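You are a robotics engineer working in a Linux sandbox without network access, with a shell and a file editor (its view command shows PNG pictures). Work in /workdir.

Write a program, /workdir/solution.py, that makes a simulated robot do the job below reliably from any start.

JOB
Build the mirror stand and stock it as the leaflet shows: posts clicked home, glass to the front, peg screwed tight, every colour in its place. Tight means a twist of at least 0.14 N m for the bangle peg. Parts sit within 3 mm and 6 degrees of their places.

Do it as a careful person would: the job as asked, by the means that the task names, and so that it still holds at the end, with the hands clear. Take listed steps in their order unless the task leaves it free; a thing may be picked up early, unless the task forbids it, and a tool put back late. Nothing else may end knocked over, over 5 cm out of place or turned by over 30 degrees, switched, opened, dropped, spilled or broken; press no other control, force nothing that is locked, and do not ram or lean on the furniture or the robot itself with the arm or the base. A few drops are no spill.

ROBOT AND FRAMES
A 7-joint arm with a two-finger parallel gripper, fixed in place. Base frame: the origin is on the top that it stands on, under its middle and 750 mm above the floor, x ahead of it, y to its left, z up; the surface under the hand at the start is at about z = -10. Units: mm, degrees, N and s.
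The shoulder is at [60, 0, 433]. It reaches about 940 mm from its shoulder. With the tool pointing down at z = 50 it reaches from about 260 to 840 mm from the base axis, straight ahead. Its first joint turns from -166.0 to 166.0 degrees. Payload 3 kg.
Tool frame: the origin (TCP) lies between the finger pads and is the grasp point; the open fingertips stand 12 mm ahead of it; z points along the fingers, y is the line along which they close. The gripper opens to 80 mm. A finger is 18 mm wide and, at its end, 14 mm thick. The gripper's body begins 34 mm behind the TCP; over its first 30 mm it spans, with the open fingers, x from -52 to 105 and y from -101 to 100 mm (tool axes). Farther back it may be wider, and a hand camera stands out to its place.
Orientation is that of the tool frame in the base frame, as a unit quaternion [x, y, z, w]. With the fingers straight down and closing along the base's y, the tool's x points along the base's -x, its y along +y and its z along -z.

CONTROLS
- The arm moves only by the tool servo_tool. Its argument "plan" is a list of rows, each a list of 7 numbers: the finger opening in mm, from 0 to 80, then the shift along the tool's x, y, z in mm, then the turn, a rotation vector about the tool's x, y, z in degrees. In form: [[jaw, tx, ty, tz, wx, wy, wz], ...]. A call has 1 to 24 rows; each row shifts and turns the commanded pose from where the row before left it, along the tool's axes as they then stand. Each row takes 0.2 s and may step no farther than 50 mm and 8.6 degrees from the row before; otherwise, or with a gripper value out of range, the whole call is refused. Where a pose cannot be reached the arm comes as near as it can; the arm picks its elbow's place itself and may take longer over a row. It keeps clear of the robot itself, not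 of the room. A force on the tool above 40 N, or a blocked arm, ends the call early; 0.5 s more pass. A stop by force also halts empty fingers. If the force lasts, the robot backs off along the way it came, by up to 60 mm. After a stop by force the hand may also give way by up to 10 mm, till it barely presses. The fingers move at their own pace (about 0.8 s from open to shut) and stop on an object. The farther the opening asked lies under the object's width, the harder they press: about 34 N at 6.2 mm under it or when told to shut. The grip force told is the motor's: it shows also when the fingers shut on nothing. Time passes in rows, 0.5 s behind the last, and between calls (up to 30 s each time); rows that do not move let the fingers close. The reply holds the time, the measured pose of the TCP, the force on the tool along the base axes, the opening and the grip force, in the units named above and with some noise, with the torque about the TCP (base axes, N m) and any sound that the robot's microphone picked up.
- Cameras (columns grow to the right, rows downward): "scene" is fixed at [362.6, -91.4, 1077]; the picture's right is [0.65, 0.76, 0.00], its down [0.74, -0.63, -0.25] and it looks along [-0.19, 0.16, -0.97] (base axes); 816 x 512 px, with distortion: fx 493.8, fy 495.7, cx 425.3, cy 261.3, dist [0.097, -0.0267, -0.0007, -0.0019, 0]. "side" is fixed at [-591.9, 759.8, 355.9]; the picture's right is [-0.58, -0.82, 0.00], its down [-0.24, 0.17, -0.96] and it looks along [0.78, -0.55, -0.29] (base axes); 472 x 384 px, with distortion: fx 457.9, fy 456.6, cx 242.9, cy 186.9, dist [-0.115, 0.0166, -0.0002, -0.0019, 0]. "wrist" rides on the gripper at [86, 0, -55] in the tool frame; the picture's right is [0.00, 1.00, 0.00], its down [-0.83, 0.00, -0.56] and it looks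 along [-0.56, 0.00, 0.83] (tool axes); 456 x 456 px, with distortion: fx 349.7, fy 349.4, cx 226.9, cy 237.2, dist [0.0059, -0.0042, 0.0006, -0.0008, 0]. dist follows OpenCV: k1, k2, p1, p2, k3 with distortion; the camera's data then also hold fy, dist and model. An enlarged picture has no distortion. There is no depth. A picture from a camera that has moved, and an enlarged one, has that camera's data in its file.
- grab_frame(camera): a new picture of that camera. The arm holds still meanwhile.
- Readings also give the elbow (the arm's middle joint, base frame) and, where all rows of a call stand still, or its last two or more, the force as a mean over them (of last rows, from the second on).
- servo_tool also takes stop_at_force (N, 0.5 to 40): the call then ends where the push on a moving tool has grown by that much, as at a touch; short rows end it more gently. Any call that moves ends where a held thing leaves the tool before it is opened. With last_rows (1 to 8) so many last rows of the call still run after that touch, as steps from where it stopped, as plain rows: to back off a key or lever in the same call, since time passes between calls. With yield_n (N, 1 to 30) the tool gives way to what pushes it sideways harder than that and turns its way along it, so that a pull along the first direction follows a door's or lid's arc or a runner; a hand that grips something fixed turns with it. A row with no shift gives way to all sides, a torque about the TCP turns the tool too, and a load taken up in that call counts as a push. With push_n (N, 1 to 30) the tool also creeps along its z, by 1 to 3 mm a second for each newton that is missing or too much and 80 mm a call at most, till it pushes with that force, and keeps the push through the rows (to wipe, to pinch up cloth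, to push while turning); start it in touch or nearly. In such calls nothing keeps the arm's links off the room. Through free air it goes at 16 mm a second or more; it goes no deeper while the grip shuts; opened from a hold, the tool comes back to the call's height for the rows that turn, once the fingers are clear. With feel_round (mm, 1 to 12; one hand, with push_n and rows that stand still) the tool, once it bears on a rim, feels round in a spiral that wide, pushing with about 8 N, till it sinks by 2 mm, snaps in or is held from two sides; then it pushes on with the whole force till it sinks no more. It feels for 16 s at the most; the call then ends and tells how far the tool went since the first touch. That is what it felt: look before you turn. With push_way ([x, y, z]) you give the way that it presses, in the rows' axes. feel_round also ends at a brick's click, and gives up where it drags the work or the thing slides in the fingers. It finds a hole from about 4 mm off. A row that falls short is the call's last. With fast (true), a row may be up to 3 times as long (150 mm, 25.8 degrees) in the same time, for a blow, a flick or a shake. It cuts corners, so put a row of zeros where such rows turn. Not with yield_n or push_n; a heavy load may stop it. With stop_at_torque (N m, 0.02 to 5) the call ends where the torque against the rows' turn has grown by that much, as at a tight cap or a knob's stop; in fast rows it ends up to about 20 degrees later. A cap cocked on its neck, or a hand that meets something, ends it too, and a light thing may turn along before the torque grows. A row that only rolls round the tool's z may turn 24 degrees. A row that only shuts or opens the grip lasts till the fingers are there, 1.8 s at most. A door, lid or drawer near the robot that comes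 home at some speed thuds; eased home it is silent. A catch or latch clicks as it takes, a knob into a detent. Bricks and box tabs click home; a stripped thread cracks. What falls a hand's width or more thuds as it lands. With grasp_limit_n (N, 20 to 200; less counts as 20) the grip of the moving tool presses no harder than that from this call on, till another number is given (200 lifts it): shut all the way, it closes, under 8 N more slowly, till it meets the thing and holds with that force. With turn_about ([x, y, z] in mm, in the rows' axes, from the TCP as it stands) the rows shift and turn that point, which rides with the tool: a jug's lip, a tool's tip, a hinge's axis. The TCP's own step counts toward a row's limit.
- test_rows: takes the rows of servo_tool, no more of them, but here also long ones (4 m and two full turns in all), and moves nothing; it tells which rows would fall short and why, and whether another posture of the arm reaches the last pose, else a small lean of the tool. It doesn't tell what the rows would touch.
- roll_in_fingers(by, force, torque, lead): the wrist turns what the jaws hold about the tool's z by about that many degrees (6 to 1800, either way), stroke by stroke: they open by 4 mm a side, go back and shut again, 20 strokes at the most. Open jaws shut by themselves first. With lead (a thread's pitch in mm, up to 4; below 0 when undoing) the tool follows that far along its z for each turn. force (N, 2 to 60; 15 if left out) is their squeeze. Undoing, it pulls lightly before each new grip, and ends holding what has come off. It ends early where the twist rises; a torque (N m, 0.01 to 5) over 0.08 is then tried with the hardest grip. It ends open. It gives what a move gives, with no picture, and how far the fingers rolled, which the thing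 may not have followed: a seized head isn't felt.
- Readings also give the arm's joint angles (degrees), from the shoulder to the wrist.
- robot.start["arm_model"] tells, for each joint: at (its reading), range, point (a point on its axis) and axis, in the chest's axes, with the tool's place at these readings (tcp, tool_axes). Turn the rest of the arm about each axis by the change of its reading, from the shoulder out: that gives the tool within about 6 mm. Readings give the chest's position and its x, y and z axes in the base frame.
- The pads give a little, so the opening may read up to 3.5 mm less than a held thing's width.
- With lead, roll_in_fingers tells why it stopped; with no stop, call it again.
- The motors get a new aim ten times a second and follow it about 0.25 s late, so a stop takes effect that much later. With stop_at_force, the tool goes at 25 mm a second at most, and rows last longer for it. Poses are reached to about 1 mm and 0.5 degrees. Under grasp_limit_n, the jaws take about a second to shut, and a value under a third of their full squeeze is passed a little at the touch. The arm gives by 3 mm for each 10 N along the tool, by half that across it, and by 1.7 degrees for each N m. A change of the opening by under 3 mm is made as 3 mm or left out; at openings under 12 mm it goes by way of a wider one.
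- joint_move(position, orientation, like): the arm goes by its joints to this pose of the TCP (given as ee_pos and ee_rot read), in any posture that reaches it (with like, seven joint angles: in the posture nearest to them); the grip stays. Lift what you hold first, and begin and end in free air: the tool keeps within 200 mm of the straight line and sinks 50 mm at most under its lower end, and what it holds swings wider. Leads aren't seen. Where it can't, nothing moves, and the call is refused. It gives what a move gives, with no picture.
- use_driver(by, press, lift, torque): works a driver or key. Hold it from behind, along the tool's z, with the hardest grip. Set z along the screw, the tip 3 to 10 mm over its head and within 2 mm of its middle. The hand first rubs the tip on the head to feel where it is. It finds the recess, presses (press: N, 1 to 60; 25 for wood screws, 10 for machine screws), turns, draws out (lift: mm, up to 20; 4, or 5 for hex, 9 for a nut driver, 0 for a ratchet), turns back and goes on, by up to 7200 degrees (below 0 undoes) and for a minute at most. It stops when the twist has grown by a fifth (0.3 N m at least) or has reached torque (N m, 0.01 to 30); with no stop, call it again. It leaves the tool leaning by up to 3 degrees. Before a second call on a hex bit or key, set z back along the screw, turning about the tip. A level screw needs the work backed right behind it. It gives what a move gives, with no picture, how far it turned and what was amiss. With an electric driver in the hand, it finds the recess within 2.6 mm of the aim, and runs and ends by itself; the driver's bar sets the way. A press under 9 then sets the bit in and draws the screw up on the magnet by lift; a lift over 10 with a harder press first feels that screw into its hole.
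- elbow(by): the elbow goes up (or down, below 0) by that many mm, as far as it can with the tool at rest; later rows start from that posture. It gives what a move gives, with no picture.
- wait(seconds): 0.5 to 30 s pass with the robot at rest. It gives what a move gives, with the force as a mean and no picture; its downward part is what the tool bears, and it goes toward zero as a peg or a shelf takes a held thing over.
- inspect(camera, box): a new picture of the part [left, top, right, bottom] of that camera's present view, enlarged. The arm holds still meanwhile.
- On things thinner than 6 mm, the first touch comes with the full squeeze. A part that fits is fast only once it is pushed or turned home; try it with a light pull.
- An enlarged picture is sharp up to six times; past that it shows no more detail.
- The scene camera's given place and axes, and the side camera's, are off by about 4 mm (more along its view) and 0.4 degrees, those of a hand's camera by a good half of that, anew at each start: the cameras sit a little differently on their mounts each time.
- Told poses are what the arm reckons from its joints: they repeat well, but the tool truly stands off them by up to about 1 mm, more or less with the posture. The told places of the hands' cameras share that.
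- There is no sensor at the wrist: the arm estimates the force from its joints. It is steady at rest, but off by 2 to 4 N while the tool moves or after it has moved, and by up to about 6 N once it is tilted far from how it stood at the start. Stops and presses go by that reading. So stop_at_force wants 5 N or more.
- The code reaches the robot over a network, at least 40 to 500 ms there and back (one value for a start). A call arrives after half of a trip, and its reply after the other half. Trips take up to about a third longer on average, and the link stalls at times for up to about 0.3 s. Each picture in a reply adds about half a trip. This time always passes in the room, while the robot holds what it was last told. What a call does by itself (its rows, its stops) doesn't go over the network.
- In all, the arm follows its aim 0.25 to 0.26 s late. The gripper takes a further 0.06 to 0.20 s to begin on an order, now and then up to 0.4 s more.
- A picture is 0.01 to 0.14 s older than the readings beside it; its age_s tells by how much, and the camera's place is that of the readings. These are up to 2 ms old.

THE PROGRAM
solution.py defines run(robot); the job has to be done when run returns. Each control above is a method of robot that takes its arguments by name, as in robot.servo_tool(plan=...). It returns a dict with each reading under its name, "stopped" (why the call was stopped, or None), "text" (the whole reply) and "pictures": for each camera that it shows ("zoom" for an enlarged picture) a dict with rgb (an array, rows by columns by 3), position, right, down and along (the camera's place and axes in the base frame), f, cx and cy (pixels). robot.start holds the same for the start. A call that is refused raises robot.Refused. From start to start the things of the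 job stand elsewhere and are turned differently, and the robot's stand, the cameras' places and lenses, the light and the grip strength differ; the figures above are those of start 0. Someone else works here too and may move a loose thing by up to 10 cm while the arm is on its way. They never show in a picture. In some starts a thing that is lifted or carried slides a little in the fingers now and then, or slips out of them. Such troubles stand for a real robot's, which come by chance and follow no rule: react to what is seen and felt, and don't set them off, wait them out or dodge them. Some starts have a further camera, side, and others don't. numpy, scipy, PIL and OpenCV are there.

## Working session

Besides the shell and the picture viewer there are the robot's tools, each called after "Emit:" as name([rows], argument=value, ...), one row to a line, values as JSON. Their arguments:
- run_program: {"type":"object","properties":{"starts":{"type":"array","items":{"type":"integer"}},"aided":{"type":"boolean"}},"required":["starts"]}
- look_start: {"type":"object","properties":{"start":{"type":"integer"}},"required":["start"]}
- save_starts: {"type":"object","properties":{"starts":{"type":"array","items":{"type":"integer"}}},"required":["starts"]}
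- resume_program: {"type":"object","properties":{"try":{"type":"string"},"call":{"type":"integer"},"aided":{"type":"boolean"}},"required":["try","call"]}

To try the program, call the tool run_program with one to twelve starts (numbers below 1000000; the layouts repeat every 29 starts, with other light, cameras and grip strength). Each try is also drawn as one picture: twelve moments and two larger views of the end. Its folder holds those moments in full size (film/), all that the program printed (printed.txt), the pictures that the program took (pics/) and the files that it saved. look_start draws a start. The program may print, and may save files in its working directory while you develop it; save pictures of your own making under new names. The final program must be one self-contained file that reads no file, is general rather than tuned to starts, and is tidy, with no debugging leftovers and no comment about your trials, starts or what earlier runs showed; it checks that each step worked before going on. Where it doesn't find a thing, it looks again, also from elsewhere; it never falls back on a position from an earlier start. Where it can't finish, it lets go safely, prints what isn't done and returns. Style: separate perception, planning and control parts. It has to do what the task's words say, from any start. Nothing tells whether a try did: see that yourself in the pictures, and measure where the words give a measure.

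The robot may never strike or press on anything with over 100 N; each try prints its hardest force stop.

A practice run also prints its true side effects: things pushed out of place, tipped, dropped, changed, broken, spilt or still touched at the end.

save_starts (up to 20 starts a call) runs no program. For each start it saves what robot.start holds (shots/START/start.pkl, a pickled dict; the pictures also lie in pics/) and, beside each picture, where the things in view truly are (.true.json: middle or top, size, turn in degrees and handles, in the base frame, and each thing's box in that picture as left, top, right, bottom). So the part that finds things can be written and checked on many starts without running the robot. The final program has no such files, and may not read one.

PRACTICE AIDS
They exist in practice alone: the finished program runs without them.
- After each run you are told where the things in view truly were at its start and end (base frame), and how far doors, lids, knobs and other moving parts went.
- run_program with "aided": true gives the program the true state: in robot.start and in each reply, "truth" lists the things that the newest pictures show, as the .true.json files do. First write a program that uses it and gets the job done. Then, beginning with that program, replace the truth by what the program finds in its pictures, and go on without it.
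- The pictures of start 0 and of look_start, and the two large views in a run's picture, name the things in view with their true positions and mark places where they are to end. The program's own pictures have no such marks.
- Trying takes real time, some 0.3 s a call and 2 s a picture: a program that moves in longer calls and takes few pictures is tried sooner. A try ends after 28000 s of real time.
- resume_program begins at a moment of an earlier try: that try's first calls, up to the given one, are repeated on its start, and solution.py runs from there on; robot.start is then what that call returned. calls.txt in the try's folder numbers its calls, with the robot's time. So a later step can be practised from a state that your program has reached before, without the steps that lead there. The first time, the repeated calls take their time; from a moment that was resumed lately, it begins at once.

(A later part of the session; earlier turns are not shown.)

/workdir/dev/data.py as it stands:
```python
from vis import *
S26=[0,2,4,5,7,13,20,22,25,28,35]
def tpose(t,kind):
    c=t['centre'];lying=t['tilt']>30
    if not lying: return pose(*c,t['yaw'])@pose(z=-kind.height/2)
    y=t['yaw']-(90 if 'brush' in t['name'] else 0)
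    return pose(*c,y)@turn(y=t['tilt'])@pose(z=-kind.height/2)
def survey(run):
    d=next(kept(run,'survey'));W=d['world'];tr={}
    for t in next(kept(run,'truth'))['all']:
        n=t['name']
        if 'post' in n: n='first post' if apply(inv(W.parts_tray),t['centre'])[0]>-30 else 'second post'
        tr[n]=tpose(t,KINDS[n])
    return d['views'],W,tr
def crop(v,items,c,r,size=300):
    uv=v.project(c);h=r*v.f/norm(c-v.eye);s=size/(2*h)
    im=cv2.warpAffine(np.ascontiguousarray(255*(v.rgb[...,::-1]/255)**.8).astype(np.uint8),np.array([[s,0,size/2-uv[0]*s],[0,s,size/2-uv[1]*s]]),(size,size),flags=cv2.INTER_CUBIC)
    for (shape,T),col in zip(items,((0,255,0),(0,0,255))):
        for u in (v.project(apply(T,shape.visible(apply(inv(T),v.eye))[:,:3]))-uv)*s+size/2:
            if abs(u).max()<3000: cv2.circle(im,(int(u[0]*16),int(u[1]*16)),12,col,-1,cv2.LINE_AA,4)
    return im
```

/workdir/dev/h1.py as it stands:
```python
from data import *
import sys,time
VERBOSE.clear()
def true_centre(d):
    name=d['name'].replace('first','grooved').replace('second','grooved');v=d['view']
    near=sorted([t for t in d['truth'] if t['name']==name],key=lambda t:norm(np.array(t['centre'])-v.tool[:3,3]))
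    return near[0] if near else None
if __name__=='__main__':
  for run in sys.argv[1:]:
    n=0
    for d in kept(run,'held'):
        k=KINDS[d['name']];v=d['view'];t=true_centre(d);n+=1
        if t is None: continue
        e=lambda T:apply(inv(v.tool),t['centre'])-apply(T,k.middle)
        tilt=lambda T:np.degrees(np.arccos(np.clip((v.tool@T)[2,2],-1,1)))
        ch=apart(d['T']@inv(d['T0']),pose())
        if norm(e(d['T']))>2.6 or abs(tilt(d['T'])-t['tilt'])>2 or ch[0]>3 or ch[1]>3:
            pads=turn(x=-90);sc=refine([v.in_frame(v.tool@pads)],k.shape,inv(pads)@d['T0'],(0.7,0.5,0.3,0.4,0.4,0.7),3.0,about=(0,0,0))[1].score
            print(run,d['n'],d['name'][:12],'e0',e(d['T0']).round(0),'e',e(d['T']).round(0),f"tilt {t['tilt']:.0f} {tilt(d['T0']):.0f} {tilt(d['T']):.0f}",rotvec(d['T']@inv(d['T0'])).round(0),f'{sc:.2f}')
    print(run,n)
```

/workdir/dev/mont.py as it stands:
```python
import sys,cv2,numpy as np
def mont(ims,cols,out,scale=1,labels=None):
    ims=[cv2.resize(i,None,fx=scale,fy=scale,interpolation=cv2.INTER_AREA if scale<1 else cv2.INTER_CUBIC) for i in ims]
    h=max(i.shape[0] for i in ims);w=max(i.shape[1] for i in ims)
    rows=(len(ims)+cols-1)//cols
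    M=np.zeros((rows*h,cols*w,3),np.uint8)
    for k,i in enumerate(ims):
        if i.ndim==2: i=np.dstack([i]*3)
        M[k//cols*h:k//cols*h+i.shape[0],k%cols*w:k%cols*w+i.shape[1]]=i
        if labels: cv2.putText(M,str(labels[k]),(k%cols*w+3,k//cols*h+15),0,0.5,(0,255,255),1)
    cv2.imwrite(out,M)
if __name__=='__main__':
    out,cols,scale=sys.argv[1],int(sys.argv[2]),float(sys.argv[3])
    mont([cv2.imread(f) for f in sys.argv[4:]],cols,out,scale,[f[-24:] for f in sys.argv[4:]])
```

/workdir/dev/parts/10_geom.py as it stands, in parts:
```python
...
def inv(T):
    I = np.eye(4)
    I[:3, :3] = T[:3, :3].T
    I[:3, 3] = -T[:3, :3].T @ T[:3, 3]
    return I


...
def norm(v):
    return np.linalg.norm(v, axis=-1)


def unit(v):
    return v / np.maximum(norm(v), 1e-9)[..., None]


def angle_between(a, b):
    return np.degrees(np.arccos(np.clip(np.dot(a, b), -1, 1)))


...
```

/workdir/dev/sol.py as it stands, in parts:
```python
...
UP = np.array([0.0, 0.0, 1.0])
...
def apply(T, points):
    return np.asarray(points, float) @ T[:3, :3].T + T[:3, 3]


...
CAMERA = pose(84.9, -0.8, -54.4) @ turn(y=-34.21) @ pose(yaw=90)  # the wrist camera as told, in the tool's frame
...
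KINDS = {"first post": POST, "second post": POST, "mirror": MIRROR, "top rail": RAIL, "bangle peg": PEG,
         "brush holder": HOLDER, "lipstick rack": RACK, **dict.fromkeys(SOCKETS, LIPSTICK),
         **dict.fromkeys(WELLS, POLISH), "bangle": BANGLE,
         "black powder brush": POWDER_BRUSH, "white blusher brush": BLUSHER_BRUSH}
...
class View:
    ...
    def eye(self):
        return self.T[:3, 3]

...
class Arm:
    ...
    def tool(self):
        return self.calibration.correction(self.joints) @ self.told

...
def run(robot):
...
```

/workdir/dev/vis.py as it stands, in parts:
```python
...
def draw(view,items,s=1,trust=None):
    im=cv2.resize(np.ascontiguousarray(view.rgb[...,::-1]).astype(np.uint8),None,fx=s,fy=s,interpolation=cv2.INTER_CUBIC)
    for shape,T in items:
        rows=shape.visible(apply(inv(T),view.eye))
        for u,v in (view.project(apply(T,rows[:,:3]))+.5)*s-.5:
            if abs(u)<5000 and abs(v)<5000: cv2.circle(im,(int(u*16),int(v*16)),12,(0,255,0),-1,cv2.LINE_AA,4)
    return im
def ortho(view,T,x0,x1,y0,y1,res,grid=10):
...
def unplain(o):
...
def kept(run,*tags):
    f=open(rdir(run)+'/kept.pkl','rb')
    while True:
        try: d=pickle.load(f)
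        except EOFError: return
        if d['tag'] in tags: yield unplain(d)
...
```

```bash
cd /workdir/dev && cat > h4.py <<'EOF'
from vis import *
import glob,pickle
out=[]
for p in sorted(glob.glob('/workdir/runs/04[5-9]_*/kept.pkl')+glob.glob('/workdir/runs/05*_*/kept.pkl')):
    f=open(p,'rb');run=p.split('/')[3];prev=None
    while True:
        try: d=pickle.load(f)
        except EOFError: break
        if d['tag']=='mark': prev=None
        if d['tag']=='held':
            d['run']=run.replace('_start','.');d['first']=prev is None;prev=1;out.append(d)
pickle.dump(out,open('/tmp/held2.pkl','wb'));print(len(out))
EOF
python3 h4.py; cat > h5.py <<'EOF'
from h1 import *
R=[d for d in pickle.load(open('/tmp/held2.pkl','rb')) if d['first'] and d['name'].endswith('brush')]
ims=[];lab=[]
for d in R:
    G=inv(d['T0'])
    if G[2,3]>90: continue
    d=unplain(d);v=d['view'];T=v.tool@d['T0']
    ax=T[:3,2];n=unit(np.cross(ax,v.eye-T[:3,3]));F=np.eye(4);F[:3,0]=n;F[:3,1]=ax;F[:3,2]=np.cross(n,ax);F[:3,3]=T[:3,3]
    ang=angle_between(ax,v.eye-T[:3,3])
    ims.append(ortho(v,F,-12,12,-6,95,0.125,5));lab.append(f"{d['run']} {ang:.0f} {norm(v.eye-T[:3,3]):.0f}")
print(len(R),len(ims))
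mont(ims[:40:4][:8],8,'/tmp/a.png',1,lab[:40:4][:8])
EOF
python3 h5.py; grep -n "def lathe" -A16 parts/10_geom.py
```

```text
604
66 25
263:    def lathe(cls, profile, step=3.0, soft=()):
264-        """A turned solid from its (radius, height) profile; corners listed in soft show no crease."""
265-        p = np.array(profile, float)
266-        normals = [(0, -1)] + [tuple(unit(np.array([d[1], -d[0]]))) for d in np.diff(p, axis=0)] + [(0, 1)]
267-        parts = [cls.circle(r, z, normals[k], normals[k + 1], step, k in soft) for k, (r, z) in enumerate(p)]
268-        c, s = np.cos(np.radians(5)), np.sin(np.radians(5))
269-        rib = cls()
270-        for (r0, z0), (r1, z1), (nr, nz) in zip(p, p[1:], normals[1:]):
271-            if z1 - z0 > 2:
272-                rib += cls.line((r0, 0, z0), (r1, 0, z1), (nr * c, nr * s, nz), (nr * c, -nr * s, nz), step, True, 0.5)
273-        parts += [rib.at(pose(yaw=a)) for a in range(0, 360, 10)]
274-        return cls(np.vstack([part.rows for part in parts]))
```

View /tmp/a.png

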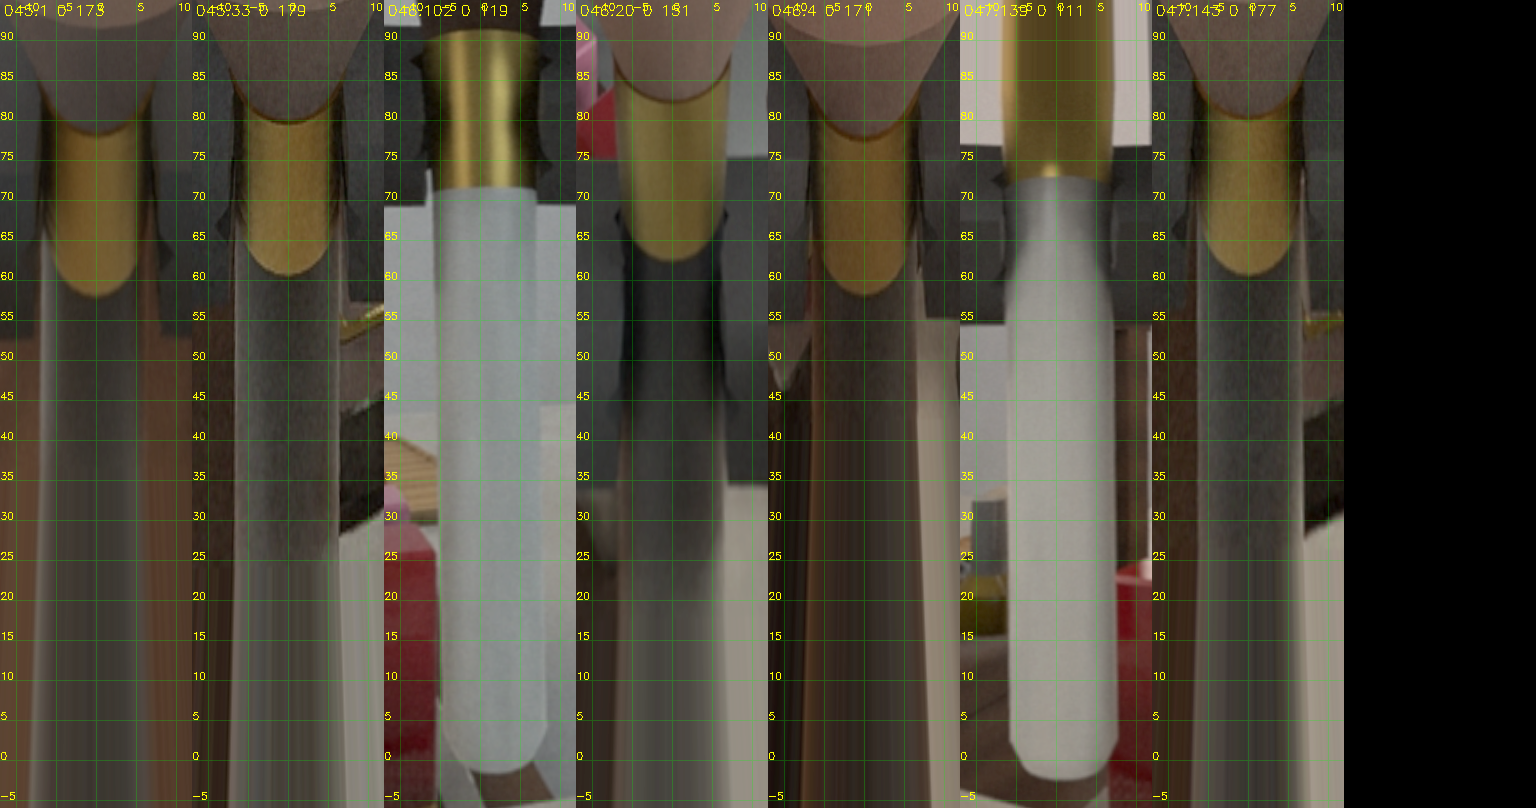

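```bash
cd /workdir/dev && cat > h6.py <<'EOF'
from h1 import *
R=[d for d in pickle.load(open('/tmp/held2.pkl','rb')) if d['first'] and d['name'].endswith('brush')]
ims=[];lab=[]
for d in R:
    G=inv(d['T0'])
    if G[2,3]>90: continue
    d=unplain(d);v=d['view'];t=true_centre(d);k=KINDS[d['name']]
    e=lambda T:apply(inv(v.tool),t['centre'])-apply(T,k.middle)
    tilt=lambda T:np.degrees(np.arccos(np.clip((v.tool@T)[2,2],-1,1)))
    print(d['run'],d['n'],d['name'][:5],G[:3,3].round(),round(angle_between(G[:3,2],-UP)),apply(G,CAMERA[:3,3]).round(),'e0',e(d['T0']).round(),t['tilt'],round(tilt(d['T0'])),round(tilt(d['T'])))
    ims.append(draw(v,[(k.shape,v.tool@d['T0'])],.75));lab.append(d['run'])
mont(ims[:40:4][:8],4,'/tmp/a.png',1,lab[:40:4][:8])
EOF
python3 h6.py
```

```text
045.1 637 black [-4.  0. 80.] 90 [-58.   1. 164.] e0 [ 1.  0. -1.] 2 0 1
045.25 636 black [-4. -1. 80.] 90 [-57. -14. 165.] e0 [ 0.  0. -1.] 1 0 0
045.33 597 white [ 1.  1. 82.] 45 [86. 51. 61.] e0 [-0. -1. -1.] 1 0 1
045.33 649 black [-7.  0. 20.] 90 [-62.   1. 105.] e0 [ 0. -0. -2.] 85 84 84
045.33 673 black [-3.  0. 80.] 90 [-58.   1. 165.] e0 [ 1. -0. -0.] 1 0 0
045.35 612 black [-3.  0. 80.] 90 [-57.   1. 165.] e0 [ 2.  0. -1.] 1 0 0
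045.36 663 black [-4.  0. 52.] 90 [-58.   1. 137.] e0 [ 2. -0.  0.] 1 1 1
046.100 577 white [ 1. -2. 82.] 45 [ 51. -87.  61.] e0 [-0.  0. -1.] 0 0 1
046.102 645 white [ 2.  1. 82.] 45 [87. 51. 61.] e0 [-1. -0. -1.] 1 0 0
046.104 645 black [-3.  0. 81.] 90 [-57.   1. 166.] e0 [ 1.  0. -1.] 1 0 0
046.105 597 black [-4.  0. 80.] 90 [-58.   1. 165.] e0 [ 0.  0. -2.] 1 0 0
046.20 900 white [ 2.  2. 82.] 45 [71. 72. 61.] e0 [-0. -0. -2.] 1 0 3
046.20 996 black [-3.  0. 58.] 90 [-57.   1. 143.] e0 [2. 0. 0.] 1 0 0
046.22 746 black [-2. -1. 80.] 90 [-55. -14. 165.] e0 [ 2. -0. -1.] 1 0 0
046.4 580 white [ 2.  2. 82.] 45 [71. 72. 61.] e0 [-1.  0.  1.] 1 0 0
046.4 637 black [-7.  0. 20.] 90 [-61.  -1. -65.] e0 [ 1.  1. -0.] 87 85 85
046.4 661 black [-2.  0. 79.] 90 [-56.   1. 165.] e0 [ 2. -1. -0.] 0 0 0
046.8 738 white [ 1.  1. 82.] 45 [70. 72. 60.] e0 [-1.  0. -1.] 0 1 1
047.126 603 black [-3.  0. 80.] 90 [-58.   1. 165.] e0 [ 2. -0. -0.] 1 0 1
047.127 670 black [-3.  0. 80.] 90 [-57.   1. 165.] e0 [ 3. -0. -1.] 0 0 0
047.139 587 white [ 2.  0. 67.] 45 [97. 27. 46.] e0 [ 1. -1. -2.] 1 0 8
047.140 556 black [-2.  0. 80.] 90 [-56.   1. 165.] e0 [ 1. -0. -0.] 1 0 0
047.142 700 black [-3.  0. 80.] 90 [-58.   1. 165.] e0 [ 2.  0. -1.] 0 0 1
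047.143 646 black [-7.  2. 35.] 90 [-60.  17. 119.] e0 [ 1.  0. -2.] 84 83 83
047.143 688 black [-3.  1. 80.] 90 [-56.  16. 165.] e0 [ 1. -0.  1.] 2 0 2
```

View /tmp/a.png

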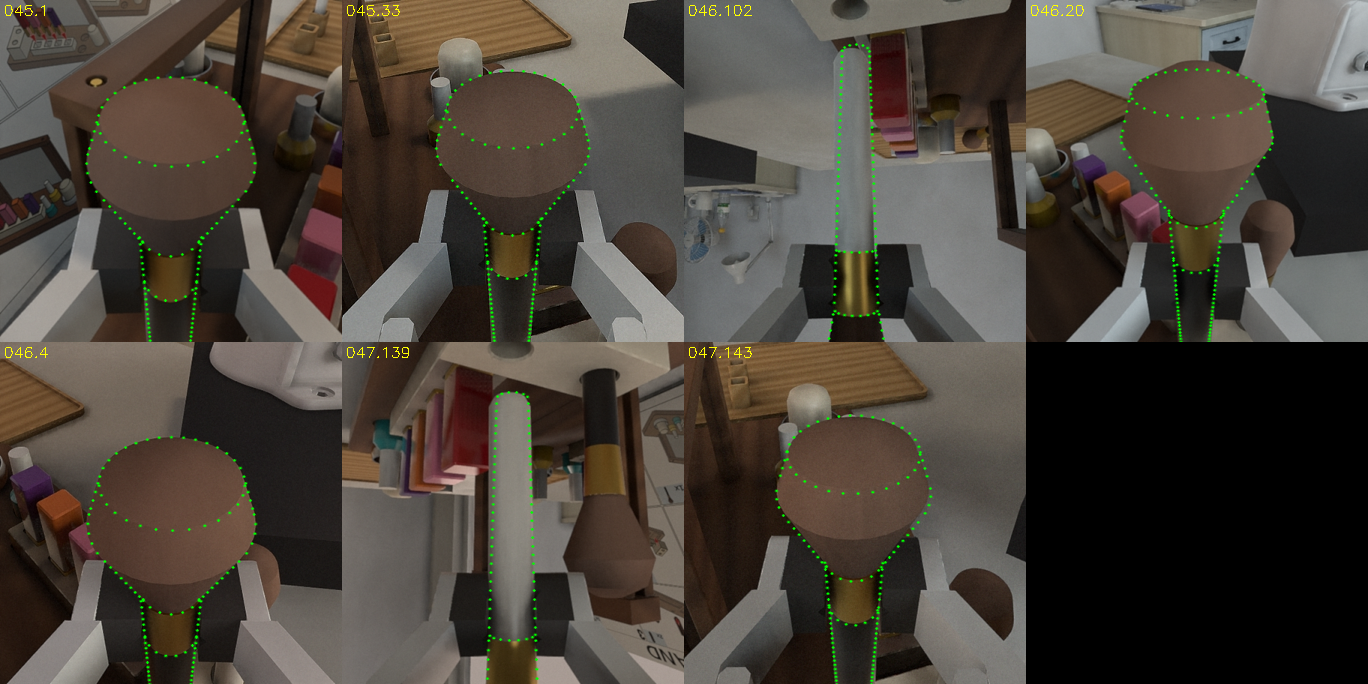

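```bash
cd /workdir/dev; wc -l parts/*.py; cat build.py; cat cfg.json; cat ed.py
```

```text
   274 parts/10_geom.py
   514 parts/20_kit.py
   417 parts/30_view.py
    49 parts/32_layout.py
   153 parts/34_finder.py
   124 parts/50_plan.py
   451 parts/52_plan2.py
   197 parts/54_slide.py
   156 parts/60_control.py
   223 parts/62_eyes.py
   293 parts/64_hand.py
   114 parts/70_job.py
  2965 total
import glob,sys
src=''.join(open(f).read() for f in sorted(glob.glob('/workdir/dev/parts/*.py')))
open('/workdir/dev/sol.py','w').write(src+'\nnp.set_printoptions(precision=2,suppress=True,linewidth=200)\nVERBOSE=[1]\ndef log(*a):\n    if VERBOSE: print(*[round(float(x),2) if isinstance(x,(float,np.floating)) else x for x in a])\ndef keep(*a,**k): pass\n')
if len(sys.argv)>1:
    extra='' if sys.argv[1]=='final' else '\n\n'+''.join(open('/workdir/dev/'+a).read() for a in sys.argv[1:])
    open('/workdir/solution.py','w').write(src+extra)
{"aided":1,"setbacks":8}
import glob
def _find(path,a):
    cands=[path] if '/' in path else glob.glob(f'/workdir/dev/parts/{path}*')+sorted(glob.glob('/workdir/dev/parts/*.py'))
    for p in cands:
        s=open(p).read()
        if a in s: return p,s
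    print('!!! NOT FOUND',path,repr(a[:90]));return None,None
def sub(path,a,b,n=1):
    p,s=_find(path,a)
    if p: open(p,'w').write(s.replace(a,b) if n==0 else s.replace(a,b,n))
def between(path,a,b,new):
    p,s=_find(path,a)
    if not p: return
    i=s.index(a);j=len(s) if b is None else s.find(b,i+1)
    if j<0: print('!!! END NOT FOUND',path,repr(b));return
    open(p,'w').write(s[:i]+new+s[j:])
```

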